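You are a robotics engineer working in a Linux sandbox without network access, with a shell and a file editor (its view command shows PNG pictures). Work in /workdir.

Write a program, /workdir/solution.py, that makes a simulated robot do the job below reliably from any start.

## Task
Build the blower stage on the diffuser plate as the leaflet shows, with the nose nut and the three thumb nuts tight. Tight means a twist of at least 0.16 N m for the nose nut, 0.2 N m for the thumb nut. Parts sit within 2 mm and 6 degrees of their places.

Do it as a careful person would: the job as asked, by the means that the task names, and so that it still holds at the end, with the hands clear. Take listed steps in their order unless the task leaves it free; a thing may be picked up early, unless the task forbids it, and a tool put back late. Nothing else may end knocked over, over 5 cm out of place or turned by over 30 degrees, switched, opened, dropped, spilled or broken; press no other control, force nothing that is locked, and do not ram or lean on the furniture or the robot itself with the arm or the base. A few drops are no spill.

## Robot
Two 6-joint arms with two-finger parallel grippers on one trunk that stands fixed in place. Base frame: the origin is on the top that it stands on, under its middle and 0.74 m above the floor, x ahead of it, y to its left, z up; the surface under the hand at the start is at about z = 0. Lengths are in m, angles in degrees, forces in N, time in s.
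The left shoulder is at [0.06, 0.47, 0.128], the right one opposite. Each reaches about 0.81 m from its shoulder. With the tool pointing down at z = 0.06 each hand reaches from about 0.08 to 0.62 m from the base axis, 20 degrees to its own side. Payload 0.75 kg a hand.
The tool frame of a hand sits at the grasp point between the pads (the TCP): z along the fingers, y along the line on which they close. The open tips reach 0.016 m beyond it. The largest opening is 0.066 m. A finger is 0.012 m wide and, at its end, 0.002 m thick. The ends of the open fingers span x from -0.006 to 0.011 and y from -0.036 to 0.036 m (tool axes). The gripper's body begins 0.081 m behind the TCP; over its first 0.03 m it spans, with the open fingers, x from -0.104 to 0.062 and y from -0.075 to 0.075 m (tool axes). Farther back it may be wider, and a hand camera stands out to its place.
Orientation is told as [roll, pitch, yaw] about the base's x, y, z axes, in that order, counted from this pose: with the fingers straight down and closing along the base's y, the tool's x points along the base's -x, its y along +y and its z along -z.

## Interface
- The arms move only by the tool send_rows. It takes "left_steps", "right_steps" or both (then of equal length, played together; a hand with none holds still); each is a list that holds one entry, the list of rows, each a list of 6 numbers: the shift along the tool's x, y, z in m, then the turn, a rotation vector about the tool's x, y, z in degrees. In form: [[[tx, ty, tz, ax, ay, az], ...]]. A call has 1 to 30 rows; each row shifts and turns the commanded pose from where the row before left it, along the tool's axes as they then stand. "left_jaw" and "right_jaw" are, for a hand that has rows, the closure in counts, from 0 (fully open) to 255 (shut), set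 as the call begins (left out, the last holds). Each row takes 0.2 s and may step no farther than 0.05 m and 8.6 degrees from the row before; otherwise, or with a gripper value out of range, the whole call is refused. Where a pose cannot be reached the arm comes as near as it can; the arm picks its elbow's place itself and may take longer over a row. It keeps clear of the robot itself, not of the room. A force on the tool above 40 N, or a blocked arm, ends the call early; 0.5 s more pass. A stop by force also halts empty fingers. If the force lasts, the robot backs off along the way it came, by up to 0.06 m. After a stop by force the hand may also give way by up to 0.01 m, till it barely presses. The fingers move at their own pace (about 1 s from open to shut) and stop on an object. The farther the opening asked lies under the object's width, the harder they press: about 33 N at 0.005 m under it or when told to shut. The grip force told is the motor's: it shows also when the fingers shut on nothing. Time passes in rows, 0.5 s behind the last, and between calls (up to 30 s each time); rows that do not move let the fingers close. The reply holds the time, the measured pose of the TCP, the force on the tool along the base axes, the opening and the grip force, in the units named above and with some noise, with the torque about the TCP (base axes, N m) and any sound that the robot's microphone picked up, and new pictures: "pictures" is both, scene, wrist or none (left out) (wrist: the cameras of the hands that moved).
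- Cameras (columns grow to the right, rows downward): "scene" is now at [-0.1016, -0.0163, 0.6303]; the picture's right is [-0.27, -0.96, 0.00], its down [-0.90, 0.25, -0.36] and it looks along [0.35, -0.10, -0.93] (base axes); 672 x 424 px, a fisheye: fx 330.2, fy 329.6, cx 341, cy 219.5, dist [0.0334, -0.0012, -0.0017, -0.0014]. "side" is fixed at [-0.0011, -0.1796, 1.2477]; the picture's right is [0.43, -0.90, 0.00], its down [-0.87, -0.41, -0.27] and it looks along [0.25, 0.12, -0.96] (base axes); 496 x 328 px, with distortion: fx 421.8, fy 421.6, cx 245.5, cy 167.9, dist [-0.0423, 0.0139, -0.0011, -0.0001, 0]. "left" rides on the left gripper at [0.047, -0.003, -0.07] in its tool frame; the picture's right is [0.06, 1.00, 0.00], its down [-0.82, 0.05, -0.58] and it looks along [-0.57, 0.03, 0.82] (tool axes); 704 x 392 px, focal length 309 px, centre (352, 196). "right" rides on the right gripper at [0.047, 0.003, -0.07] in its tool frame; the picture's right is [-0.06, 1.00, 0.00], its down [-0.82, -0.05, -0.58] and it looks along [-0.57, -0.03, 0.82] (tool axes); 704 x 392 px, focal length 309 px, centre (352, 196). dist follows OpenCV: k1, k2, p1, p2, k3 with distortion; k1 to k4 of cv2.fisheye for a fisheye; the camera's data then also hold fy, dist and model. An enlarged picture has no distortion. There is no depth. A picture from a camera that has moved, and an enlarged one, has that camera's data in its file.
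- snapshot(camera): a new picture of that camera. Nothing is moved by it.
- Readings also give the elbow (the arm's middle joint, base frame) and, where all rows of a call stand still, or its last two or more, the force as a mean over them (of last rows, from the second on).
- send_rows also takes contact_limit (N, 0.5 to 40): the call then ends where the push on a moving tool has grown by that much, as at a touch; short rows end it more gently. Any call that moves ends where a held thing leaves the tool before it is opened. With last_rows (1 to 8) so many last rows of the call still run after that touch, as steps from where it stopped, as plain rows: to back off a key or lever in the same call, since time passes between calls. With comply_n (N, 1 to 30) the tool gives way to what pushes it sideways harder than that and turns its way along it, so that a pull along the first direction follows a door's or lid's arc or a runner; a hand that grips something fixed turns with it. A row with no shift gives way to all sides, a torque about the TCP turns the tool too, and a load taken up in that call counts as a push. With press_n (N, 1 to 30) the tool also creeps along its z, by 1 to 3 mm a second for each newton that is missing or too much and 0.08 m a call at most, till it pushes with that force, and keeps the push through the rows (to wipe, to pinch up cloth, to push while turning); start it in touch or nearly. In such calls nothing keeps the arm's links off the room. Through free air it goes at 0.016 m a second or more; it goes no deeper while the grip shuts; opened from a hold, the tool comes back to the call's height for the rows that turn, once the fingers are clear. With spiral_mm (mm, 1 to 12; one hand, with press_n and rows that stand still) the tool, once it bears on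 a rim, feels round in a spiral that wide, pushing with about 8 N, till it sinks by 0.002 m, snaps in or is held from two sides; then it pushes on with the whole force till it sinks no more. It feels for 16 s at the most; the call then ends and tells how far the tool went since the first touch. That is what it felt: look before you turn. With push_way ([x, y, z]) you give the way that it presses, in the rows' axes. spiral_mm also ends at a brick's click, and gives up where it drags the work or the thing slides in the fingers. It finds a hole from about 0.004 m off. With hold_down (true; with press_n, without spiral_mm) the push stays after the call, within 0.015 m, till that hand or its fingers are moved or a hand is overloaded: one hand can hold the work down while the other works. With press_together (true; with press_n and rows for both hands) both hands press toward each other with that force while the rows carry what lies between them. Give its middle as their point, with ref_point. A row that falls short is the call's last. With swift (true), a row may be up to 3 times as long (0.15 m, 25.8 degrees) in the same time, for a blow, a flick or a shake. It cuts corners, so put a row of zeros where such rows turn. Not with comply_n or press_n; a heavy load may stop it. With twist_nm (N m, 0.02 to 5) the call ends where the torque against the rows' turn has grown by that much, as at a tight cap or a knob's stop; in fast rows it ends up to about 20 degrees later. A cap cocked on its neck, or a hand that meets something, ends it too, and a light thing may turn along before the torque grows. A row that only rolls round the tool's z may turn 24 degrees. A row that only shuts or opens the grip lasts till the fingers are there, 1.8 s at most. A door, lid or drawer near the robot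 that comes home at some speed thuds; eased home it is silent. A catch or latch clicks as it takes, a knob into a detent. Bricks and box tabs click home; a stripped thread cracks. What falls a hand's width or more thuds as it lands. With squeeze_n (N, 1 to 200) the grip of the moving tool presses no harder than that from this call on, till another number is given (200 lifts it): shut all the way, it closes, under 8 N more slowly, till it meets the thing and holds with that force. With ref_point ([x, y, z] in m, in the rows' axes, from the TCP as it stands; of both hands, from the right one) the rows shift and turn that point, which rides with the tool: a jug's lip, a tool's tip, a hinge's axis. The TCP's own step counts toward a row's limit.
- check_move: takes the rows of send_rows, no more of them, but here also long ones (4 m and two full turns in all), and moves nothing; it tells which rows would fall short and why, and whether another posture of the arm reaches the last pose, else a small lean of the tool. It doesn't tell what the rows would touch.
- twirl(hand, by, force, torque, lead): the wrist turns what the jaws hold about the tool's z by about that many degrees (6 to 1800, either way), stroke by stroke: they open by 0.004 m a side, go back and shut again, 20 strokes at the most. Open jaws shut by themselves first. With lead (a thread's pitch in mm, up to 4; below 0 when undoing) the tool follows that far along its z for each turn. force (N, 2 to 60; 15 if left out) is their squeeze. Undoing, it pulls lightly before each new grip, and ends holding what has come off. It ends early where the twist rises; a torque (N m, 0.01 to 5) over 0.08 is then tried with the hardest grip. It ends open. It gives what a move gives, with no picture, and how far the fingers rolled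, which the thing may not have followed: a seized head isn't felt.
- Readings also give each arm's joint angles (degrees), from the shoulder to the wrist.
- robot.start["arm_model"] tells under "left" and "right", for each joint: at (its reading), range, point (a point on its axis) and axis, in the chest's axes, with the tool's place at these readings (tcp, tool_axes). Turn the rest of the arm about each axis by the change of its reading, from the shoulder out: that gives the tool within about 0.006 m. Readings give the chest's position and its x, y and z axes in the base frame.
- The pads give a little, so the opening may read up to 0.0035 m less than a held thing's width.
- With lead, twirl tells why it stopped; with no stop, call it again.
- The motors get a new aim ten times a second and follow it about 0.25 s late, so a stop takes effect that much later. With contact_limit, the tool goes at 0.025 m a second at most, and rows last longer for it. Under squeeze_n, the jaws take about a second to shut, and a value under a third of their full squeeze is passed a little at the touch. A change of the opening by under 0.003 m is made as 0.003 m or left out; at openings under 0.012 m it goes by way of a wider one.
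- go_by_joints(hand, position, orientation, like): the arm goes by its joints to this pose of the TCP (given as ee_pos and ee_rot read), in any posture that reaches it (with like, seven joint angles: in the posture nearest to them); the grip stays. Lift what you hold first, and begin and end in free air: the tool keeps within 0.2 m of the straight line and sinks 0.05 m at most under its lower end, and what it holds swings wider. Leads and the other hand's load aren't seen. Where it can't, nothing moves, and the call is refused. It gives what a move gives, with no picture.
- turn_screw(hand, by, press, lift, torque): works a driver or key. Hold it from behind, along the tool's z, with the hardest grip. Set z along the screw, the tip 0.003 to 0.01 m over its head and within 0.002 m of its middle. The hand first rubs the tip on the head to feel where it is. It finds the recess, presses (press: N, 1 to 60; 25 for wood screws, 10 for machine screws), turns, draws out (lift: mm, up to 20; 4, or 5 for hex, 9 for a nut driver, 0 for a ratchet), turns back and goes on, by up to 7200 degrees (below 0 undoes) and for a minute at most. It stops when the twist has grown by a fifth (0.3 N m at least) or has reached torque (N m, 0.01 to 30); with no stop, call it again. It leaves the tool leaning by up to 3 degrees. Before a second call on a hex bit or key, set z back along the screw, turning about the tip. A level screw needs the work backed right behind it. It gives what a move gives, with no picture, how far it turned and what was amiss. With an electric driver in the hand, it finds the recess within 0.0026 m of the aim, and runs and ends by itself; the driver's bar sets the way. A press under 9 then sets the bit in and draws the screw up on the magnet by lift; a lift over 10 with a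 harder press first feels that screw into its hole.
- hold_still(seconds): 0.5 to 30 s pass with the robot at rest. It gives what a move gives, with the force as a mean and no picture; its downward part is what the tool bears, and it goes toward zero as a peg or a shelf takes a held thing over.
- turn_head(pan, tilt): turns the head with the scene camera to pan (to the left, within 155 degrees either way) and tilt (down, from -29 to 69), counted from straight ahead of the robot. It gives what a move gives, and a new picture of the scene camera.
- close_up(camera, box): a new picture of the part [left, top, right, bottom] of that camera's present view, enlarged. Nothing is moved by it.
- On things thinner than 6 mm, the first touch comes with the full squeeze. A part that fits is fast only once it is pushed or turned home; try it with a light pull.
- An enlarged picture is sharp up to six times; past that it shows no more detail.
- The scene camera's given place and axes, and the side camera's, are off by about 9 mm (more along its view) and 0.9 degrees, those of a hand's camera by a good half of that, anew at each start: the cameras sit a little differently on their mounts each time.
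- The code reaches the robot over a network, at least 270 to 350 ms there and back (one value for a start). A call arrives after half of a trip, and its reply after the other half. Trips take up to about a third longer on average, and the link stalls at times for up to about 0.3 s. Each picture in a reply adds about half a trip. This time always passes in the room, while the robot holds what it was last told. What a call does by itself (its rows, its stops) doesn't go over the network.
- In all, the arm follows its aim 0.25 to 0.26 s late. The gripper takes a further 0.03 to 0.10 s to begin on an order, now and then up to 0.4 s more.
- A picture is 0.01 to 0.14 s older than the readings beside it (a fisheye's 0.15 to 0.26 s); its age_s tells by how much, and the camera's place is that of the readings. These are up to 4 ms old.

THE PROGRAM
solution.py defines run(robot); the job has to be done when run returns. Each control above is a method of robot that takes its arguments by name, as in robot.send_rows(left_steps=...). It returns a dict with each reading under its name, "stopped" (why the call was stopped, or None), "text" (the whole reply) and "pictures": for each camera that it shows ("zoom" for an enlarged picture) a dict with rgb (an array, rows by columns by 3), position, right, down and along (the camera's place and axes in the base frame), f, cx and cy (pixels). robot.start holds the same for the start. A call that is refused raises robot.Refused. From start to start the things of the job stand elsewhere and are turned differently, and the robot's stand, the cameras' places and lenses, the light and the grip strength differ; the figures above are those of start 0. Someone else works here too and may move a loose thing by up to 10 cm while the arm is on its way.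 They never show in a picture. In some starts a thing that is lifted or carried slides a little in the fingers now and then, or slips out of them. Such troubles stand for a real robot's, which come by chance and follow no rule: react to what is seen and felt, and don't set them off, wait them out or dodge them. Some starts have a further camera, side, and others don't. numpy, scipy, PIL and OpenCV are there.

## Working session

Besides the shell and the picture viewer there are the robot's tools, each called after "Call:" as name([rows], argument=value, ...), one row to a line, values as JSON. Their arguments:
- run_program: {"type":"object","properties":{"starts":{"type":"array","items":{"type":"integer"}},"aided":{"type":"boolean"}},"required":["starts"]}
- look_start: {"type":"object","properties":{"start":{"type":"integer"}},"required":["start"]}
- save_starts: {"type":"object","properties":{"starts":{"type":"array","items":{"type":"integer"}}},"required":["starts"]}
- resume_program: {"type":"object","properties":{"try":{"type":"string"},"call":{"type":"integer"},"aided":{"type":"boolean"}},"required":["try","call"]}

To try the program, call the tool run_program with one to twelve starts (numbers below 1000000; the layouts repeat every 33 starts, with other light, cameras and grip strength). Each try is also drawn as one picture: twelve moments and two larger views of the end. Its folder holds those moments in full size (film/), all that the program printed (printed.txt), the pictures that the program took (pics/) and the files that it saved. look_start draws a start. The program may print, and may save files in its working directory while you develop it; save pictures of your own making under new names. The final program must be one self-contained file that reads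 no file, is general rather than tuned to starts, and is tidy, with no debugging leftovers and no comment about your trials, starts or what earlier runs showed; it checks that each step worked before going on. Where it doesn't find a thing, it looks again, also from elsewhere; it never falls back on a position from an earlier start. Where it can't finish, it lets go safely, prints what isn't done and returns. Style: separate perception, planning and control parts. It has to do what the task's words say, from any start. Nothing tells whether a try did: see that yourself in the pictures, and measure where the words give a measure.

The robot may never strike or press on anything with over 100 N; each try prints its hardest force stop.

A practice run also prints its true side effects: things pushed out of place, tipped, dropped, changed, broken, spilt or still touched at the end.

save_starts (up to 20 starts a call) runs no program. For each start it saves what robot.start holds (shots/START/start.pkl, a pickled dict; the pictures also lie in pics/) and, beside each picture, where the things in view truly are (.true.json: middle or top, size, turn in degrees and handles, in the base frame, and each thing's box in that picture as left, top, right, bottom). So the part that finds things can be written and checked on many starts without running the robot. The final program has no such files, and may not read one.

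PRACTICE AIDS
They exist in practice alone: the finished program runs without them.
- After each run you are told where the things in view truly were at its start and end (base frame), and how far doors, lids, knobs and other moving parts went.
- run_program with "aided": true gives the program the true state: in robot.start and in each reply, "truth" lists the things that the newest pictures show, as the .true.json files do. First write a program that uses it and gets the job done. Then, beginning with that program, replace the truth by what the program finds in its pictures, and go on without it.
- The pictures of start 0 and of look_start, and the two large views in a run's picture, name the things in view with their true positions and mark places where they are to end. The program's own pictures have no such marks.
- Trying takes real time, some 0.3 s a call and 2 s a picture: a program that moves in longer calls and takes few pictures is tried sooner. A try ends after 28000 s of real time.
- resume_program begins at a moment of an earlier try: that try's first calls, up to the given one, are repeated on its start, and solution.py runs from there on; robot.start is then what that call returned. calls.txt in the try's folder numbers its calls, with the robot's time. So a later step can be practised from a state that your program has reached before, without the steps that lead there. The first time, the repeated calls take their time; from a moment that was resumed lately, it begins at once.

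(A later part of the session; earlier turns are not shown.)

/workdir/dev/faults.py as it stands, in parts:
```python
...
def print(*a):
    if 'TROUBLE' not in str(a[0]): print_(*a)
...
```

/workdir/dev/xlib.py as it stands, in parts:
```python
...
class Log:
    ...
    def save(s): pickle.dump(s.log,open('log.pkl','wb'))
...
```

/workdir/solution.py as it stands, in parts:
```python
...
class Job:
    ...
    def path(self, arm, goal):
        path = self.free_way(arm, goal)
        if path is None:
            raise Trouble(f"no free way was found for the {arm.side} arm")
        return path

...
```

View /workdir/v/ends048.png

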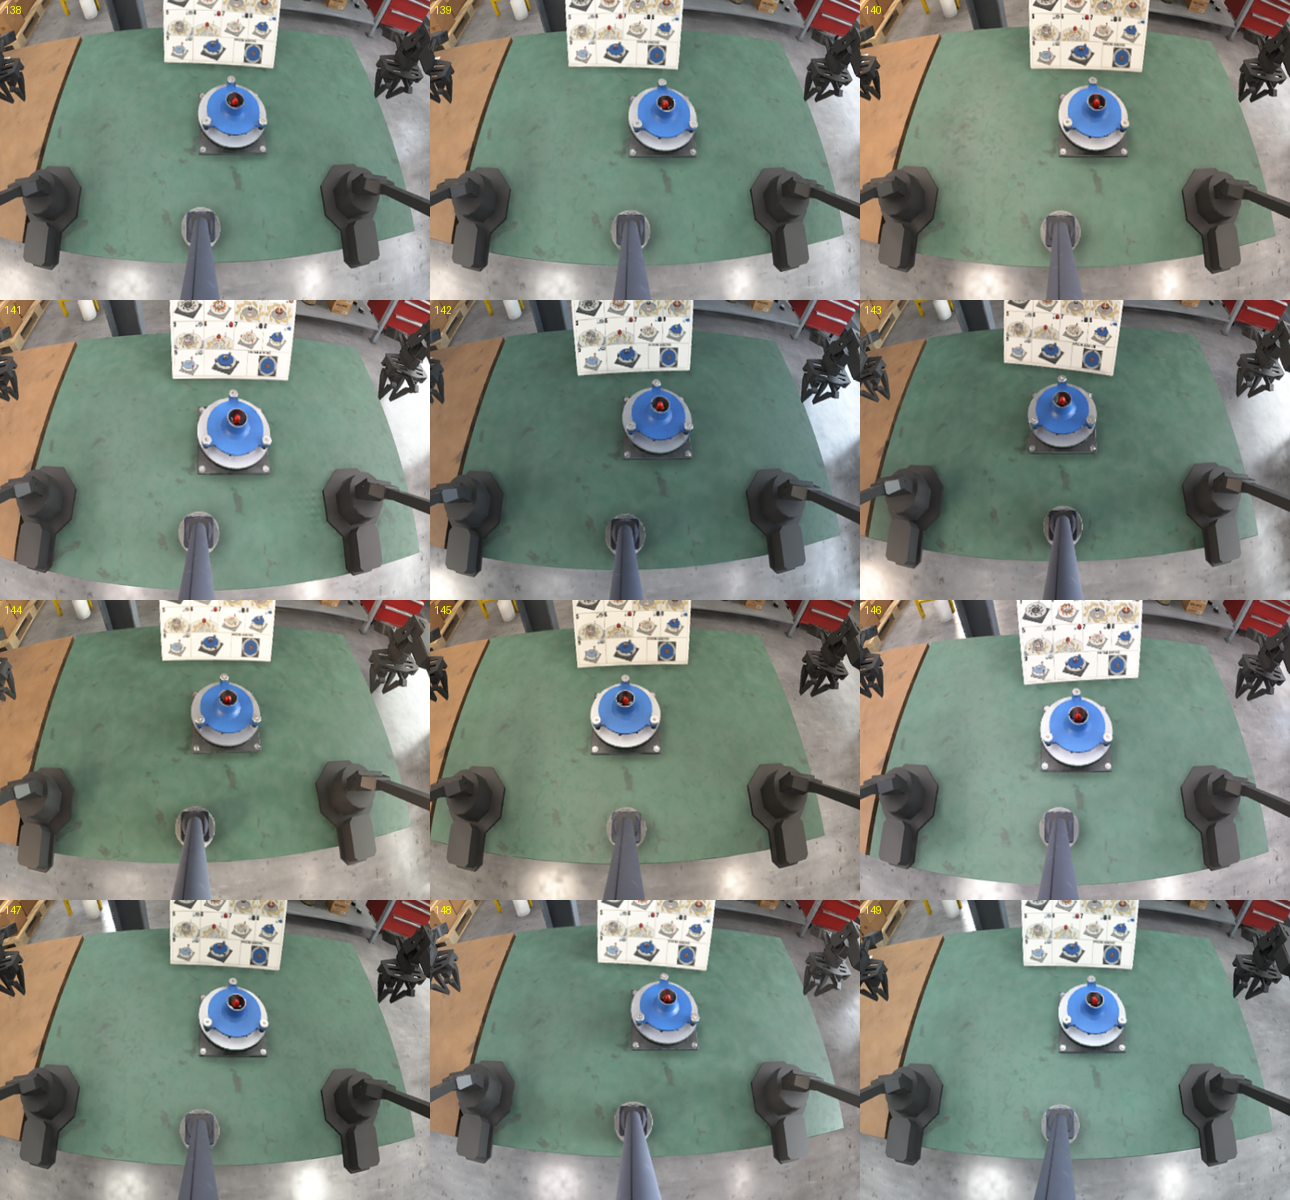

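View /workdir/v/ends048z.png

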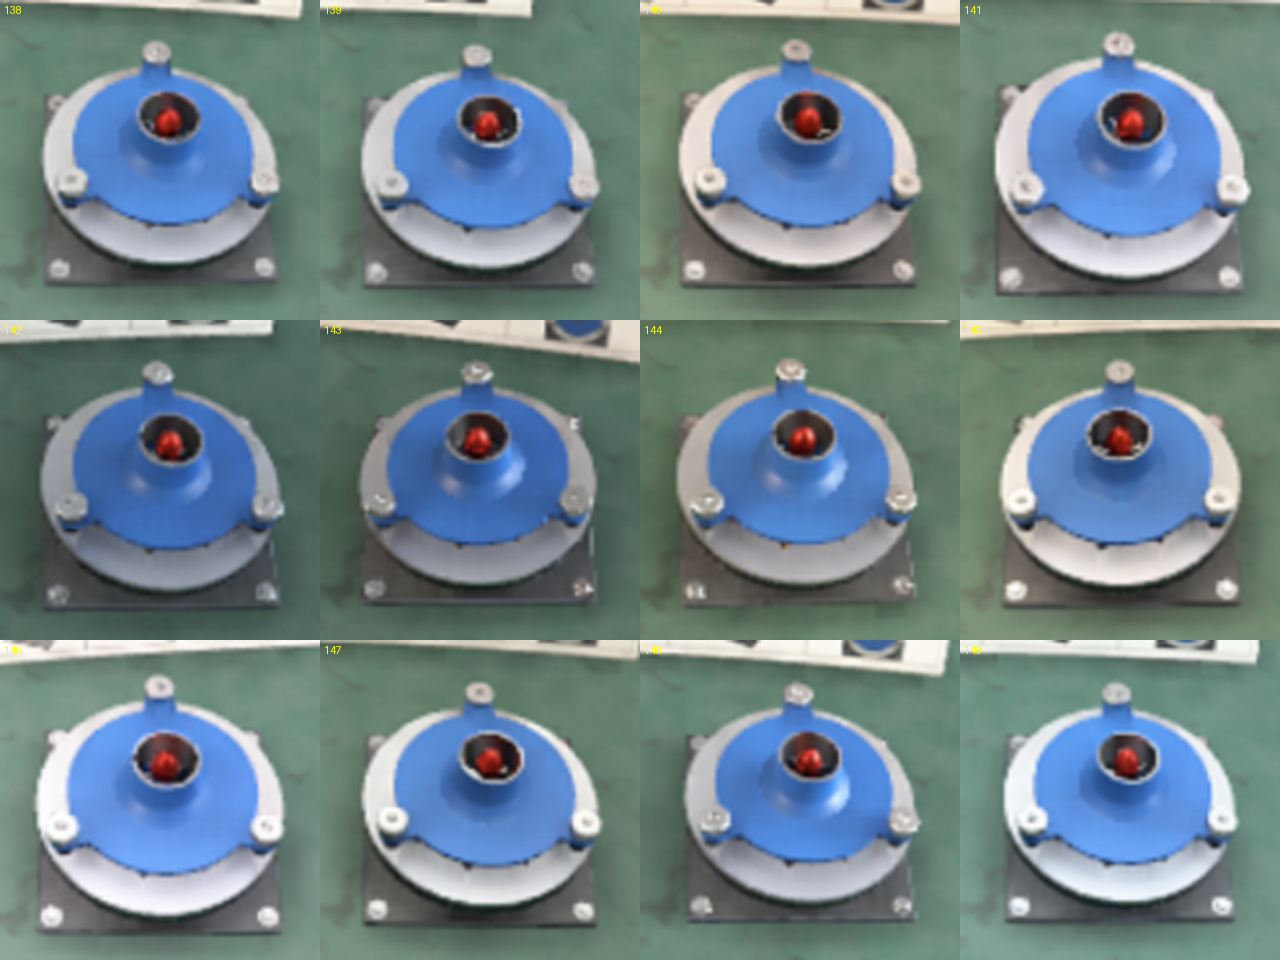

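```bash
cd /workdir; sed -n 515,545p runs/048_start138/calls.txt | tr '\n' ';'; echo; ls runs/048_start138/film | tr '\n' ' '; echo; ls runs/048_start138/pics | grep png | tr '\n' ' ' | cut -c1-2600; echo; echo; sed -n 150,180p runs/048_start148/calls.txt | tr '\n' ';'; echo; ls runs/048_start148/film | tr '\n' ' '; echo; ls runs/048_start148/pics | grep png | tr '\n' ' ' | cut -c1-1200
```

```text
515 1009.7 s send_rows;516 1011.0 s send_rows;517 1012.4 s send_rows;518 1013.8 s send_rows;519 1015.1 s send_rows;520 1016.1 s send_rows;521 1018.4 s send_rows;522 1020.2 s send_rows;523 1021.7 s send_rows;524 1022.1 s check_move;525 1029.0 s send_rows;526 1030.5 s send_rows;527 1032.1 s go_by_joints;528 1033.9 s send_rows;529 1035.2 s hold_still;530 1036.3 s go_by_joints;531 1037.8 s send_rows;532 1039.4 s send_rows;533 1043.0 s send_rows;534 1043.4 s check_move;535 1046.7 s send_rows;536 1048.1 s go_by_joints;537 1049.4 s send_rows;538 1050.4 s send_rows;539 1051.7 s send_rows;540 1053.0 s send_rows;541 1059.0 s send_rows;542 1059.6 s close_up;543 1060.9 s go_by_joints;544 1062.4 s send_rows;545 1063.4 s send_rows;
00_0s.png 01_47s.png 02_112s.png 03_159s.png 04_252s.png 05_368s.png 06_568s.png 07_796s.png 08_983s.png 09_1148s.png 10_1417s.png 11_1614s.png 
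000_left.png 000_right.png 000_scene.png 000_side.png 003_scene.png 004_zoom.png 005_left.png 007_left.png 008_left.png 010_left.png 011_left.png 013_left.png 014_left.png 017_right.png 018_right.png 020_right.png 022_right.png 023_right.png 025_right.png 026_right.png 028_right.png 030_zoom.png 031_zoom.png 032_zoom.png 033_zoom.png 034_zoom.png 035_right.png 037_zoom.png 038_zoom.png 039_zoom.png 042_right.png 043_zoom.png 048_left.png 049_zoom.png 050_zoom.png 051_zoom.png 052_zoom.png 054_zoom.png 055_zoom.png 058_left.png 059_zoom.png 063_right.png 073_right.png 074_zoom.png 084_right.png 088_left.png 099_left.png 101_zoom.png 112_left.png 114_left.png 123_left.png 124_zoom.png 132_left.png 136_right.png 142_right.png 144_zoom.png 153_right.png 157_left.png 163_left.png 165_zoom.png 176_left.png 180_left.png 198_left.png 199_zoom.png 210_left.png 212_left.png 228_right.png 236_right.png 237_zoom.png 244_right.png 248_left.png 265_right.png 276_right.png 277_zoom.png 289_right.png 292_left.png 310_right.png 321_right.png 322_zoom.png 329_right.png 333_left.png 342_left.png 343_zoom.png 360_left.png 362_left.png 369_left.png 370_zoom.png 391_zoom.png 396_left.png 400_left.png 408_left.png 409_zoom.png 421_left.png 424_left.png 431_zoom.png 442_right.png 447_right.png 448_zoom.png 452_zoom.png 532_right.png 534_right.png 541_right.png 542_zoom.png 553_right.png 555_right.png 562_right.png 563_zoom.png 573_right.png 577_right.png 587_right.png 593_right.png 594_zoom.png 606_right.png 608_right.png 617_right.png 618_zoom.png 634_right.png 637_left.png 645_left.png 647_zoom.png 715_left.png 719_right.png 726_right.png 727_zoom.png 735_zoom.png 800_right.png 803_right.png 814_right.png 815_zoom.png 898_right.png 


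150 313.1 s send_rows;151 314.1 s send_rows;152 315.6 s send_rows;153 316.6 s send_rows;154 318.7 s send_rows;155 320.8 s send_rows;156 322.2 s send_rows;157 327.7 s send_rows;158 329.3 s go_by_joints;159 330.5 s send_rows;160 331.5 s send_rows;161 333.5 s send_rows;162 334.7 s send_rows;163 336.8 s send_rows;164 338.1 s hold_still;165 339.1 s go_by_joints;166 340.1 s send_rows;167 343.4 s send_rows;168 346.7 s send_rows;169 347.2 s close_up;170 353.5 s send_rows;171 354.6 s send_rows;172 359.0 s send_rows;173 360.6 s go_by_joints;174 362.1 s send_rows;175 363.1 s send_rows;176 364.1 s send_rows;177 365.1 s send_rows;178 366.5 s send_rows;179 367.8 s send_rows;180 372.6 s send_rows;
00_0s.png 01_62s.png 02_105s.png 03_175s.png 04_249s.png 05_396s.png 06_559s.png 07_819s.png 08_957s.png 09_1185s.png 10_1385s.png 11_1629s.png 
000_left.png 000_right.png 000_scene.png 000_side.png 003_scene.png 004_zoom.png 005_left.png 007_left.png 008_left.png 010_left.png 011_left.png 013_left.png 014_left.png 017_right.png 018_right.png 020_right.png 022_right.png 023_right.png 025_right.png 026_right.png 030_right.png 031_zoom.png 032_zoom.png 033_zoom.png 035_zoom.png 036_zoom.png 037_zoom.png 038_zoom.png 039_right.png 041_zoom.png 042_zoom.png 043_zoom.png 044_zoom.png 045_zoom.png 046_zoom.png 047_zoom.png 051_right.png 052_zoom.png 055_left.png 056_zoom.png 057_zoom.png 058_zoom.png 059_zoom.png 063_right.png 076_right.png 078_zoom.png 086_right.png 089_right.png 099_right.png 100_zoom.png 108_right.png 112_left.png 126_left.png 127_zoom.png 136_left.png 141_right.png 150_right.png 152_zoom.png 165_right.png 168_right.png 176_right.png 177_zoom.png 186_right.png 188_right.png 200_right.png 201_zoom.png 205_left.png 213_left.png 215_zoom.png 226_left.png 229_left.png 248_right.png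 257_right.png 258_zoom.png 265_right.png 270_left.png 286_right.png 296_right.png 297_zoom.png 310_right.png 314_left.png 321_zoom.png 331_left.png 337_zoom.png 348_right.png 356_right.png 357_zoom.png 367_right.png 370_left.png 376_lef
```

View /workdir/runs/048_start138/film.png

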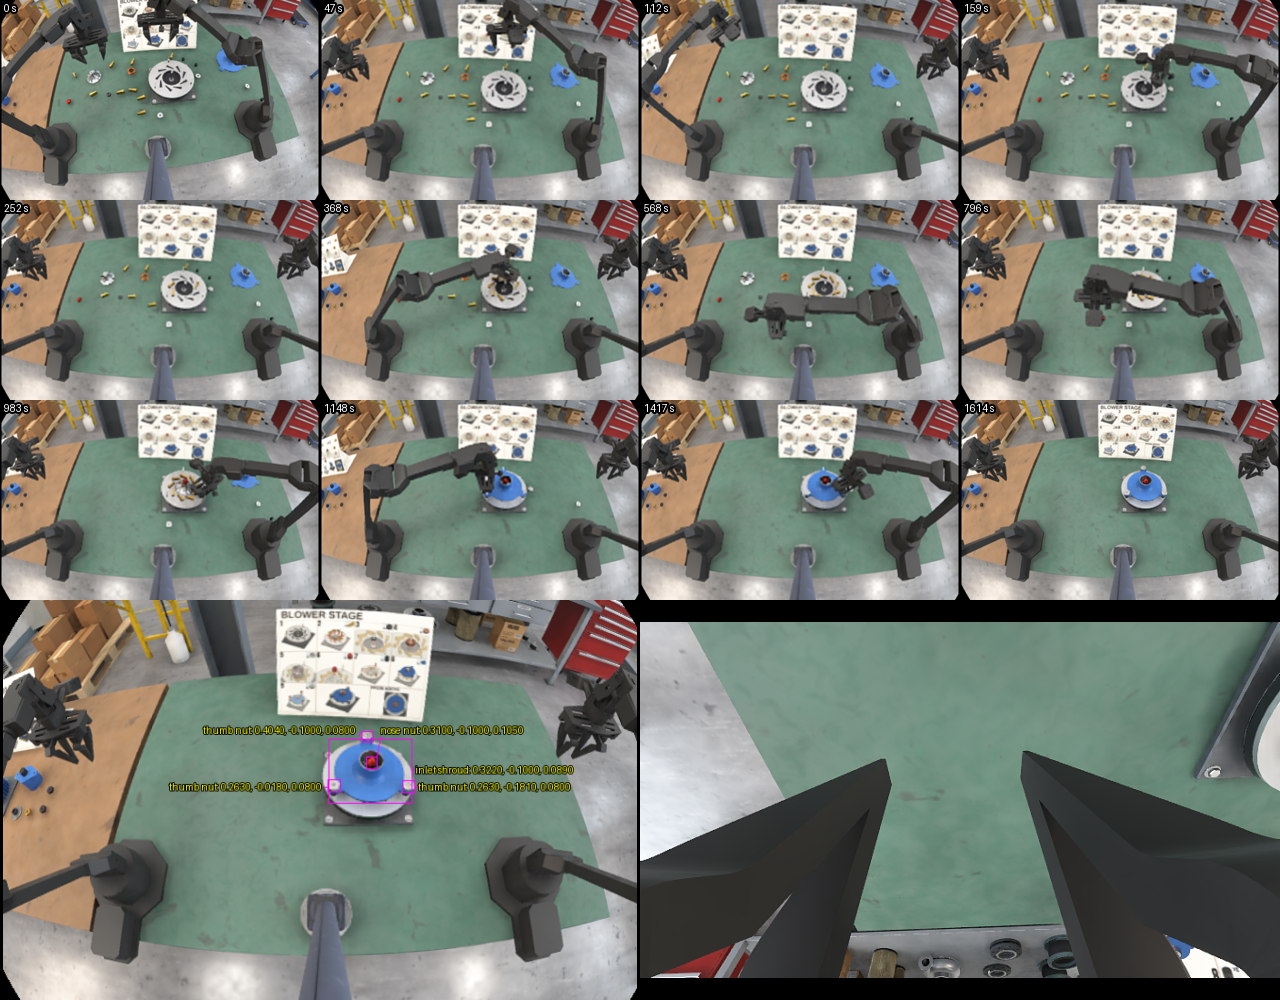

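View /workdir/runs/048_start148/film.png

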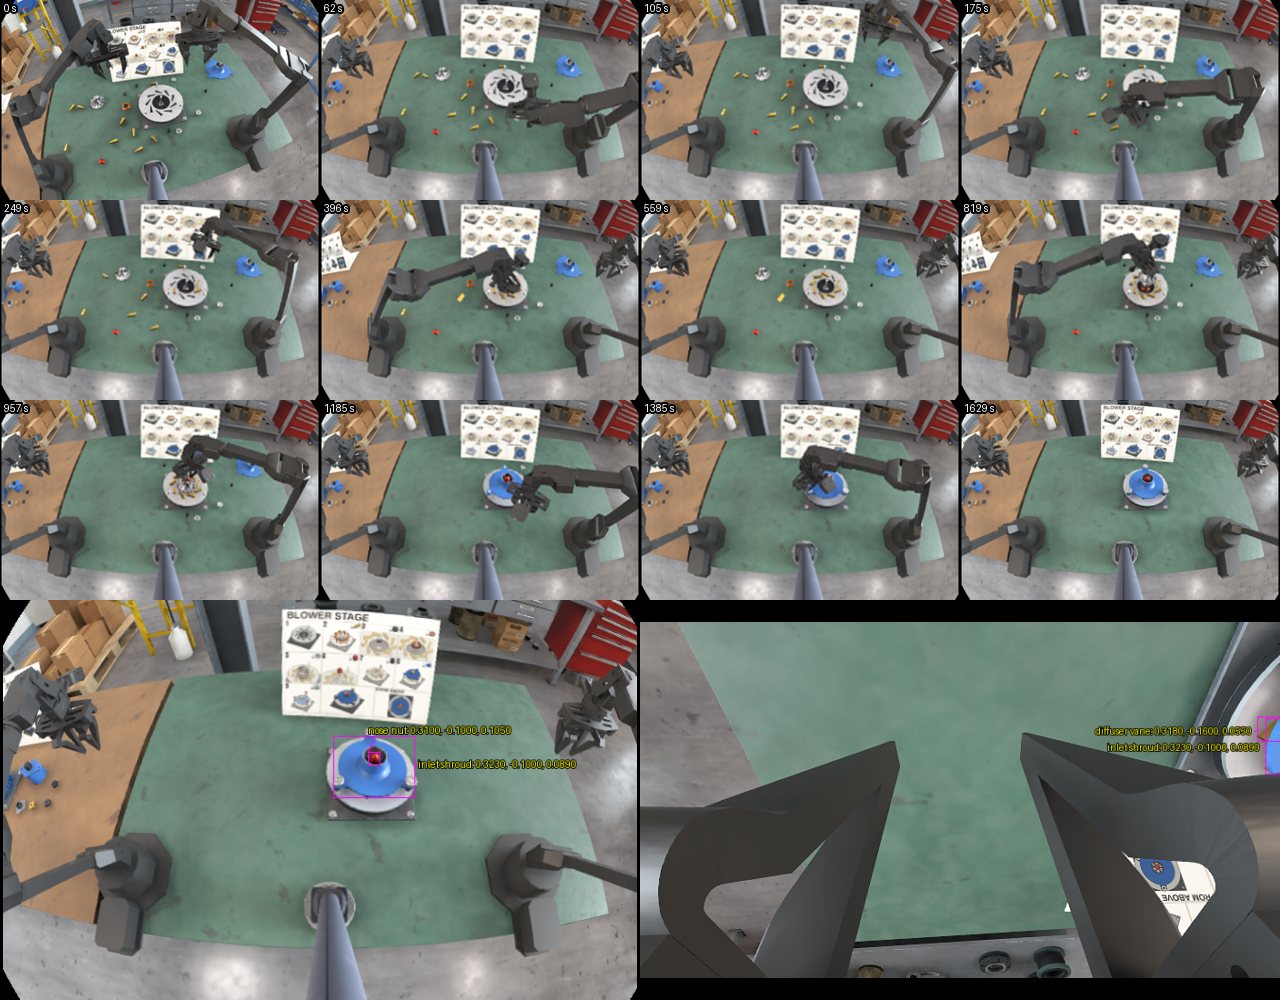

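```bash
cd /workdir; python3 - <<'EOF'
import glob, os
from PIL import Image, ImageDraw
out=Image.new('RGB',(440*3,250*2))
for row,(s,stop) in enumerate(((138,529),(148,164))):
    calls=[l.split() for l in open(f'runs/048_start{s}/calls.txt')]
    zc=[int(c[0]) for c in calls if c[3]=='close_up']
    pics=sorted(glob.glob(f'runs/048_start{s}/pics/*.png'),key=lambda f:int(os.path.basename(f).split('_')[0]))
    zp=[f for f in pics if 'zoom' in f]
    k=[i for i,c in enumerate(zc) if c>stop][0]; i=pics.index(zp[k])
    sel=pics[i-2:i+1]; print(s,len(zc),len(zp),zc[k],[os.path.basename(f) for f in pics[i-3:i+3]])
    for col,f in enumerate(sel):
        t=Image.open(f).convert('RGB').resize((440,245),Image.LANCZOS); ImageDraw.Draw(t).text((4,4),f'{s} {os.path.basename(f)}',fill='yellow'); out.paste(t,(440*col,250*row))
out.save('v/stops048.png')
EOF
grep -n -i "start [0-9]\|run0\|trial\|debug\|TODO\|print(" solution.py
```

```text
138 41 41 542 ['577_right.png', '587_right.png', '593_right.png', '594_zoom.png', '606_right.png', '608_right.png']
148 51 51 169 ['186_right.png', '188_right.png', '200_right.png', '201_zoom.png', '205_left.png', '213_left.png']
2540:        print(f"The {self.busy} arm was not parked: {trouble}.")
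2553:        print(f"The work was stopped: {error}.")
2556:    print(f"Still to be done: {', '.join(missing)}." if missing else "The stage is built and its nuts are tight.")
```

View /workdir/v/stops048.png

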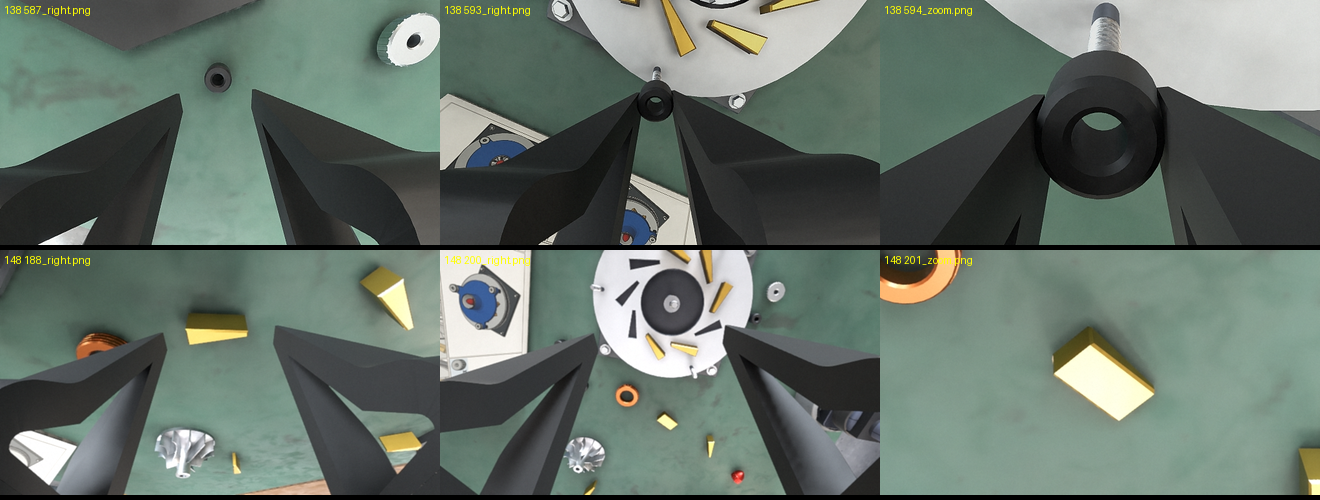

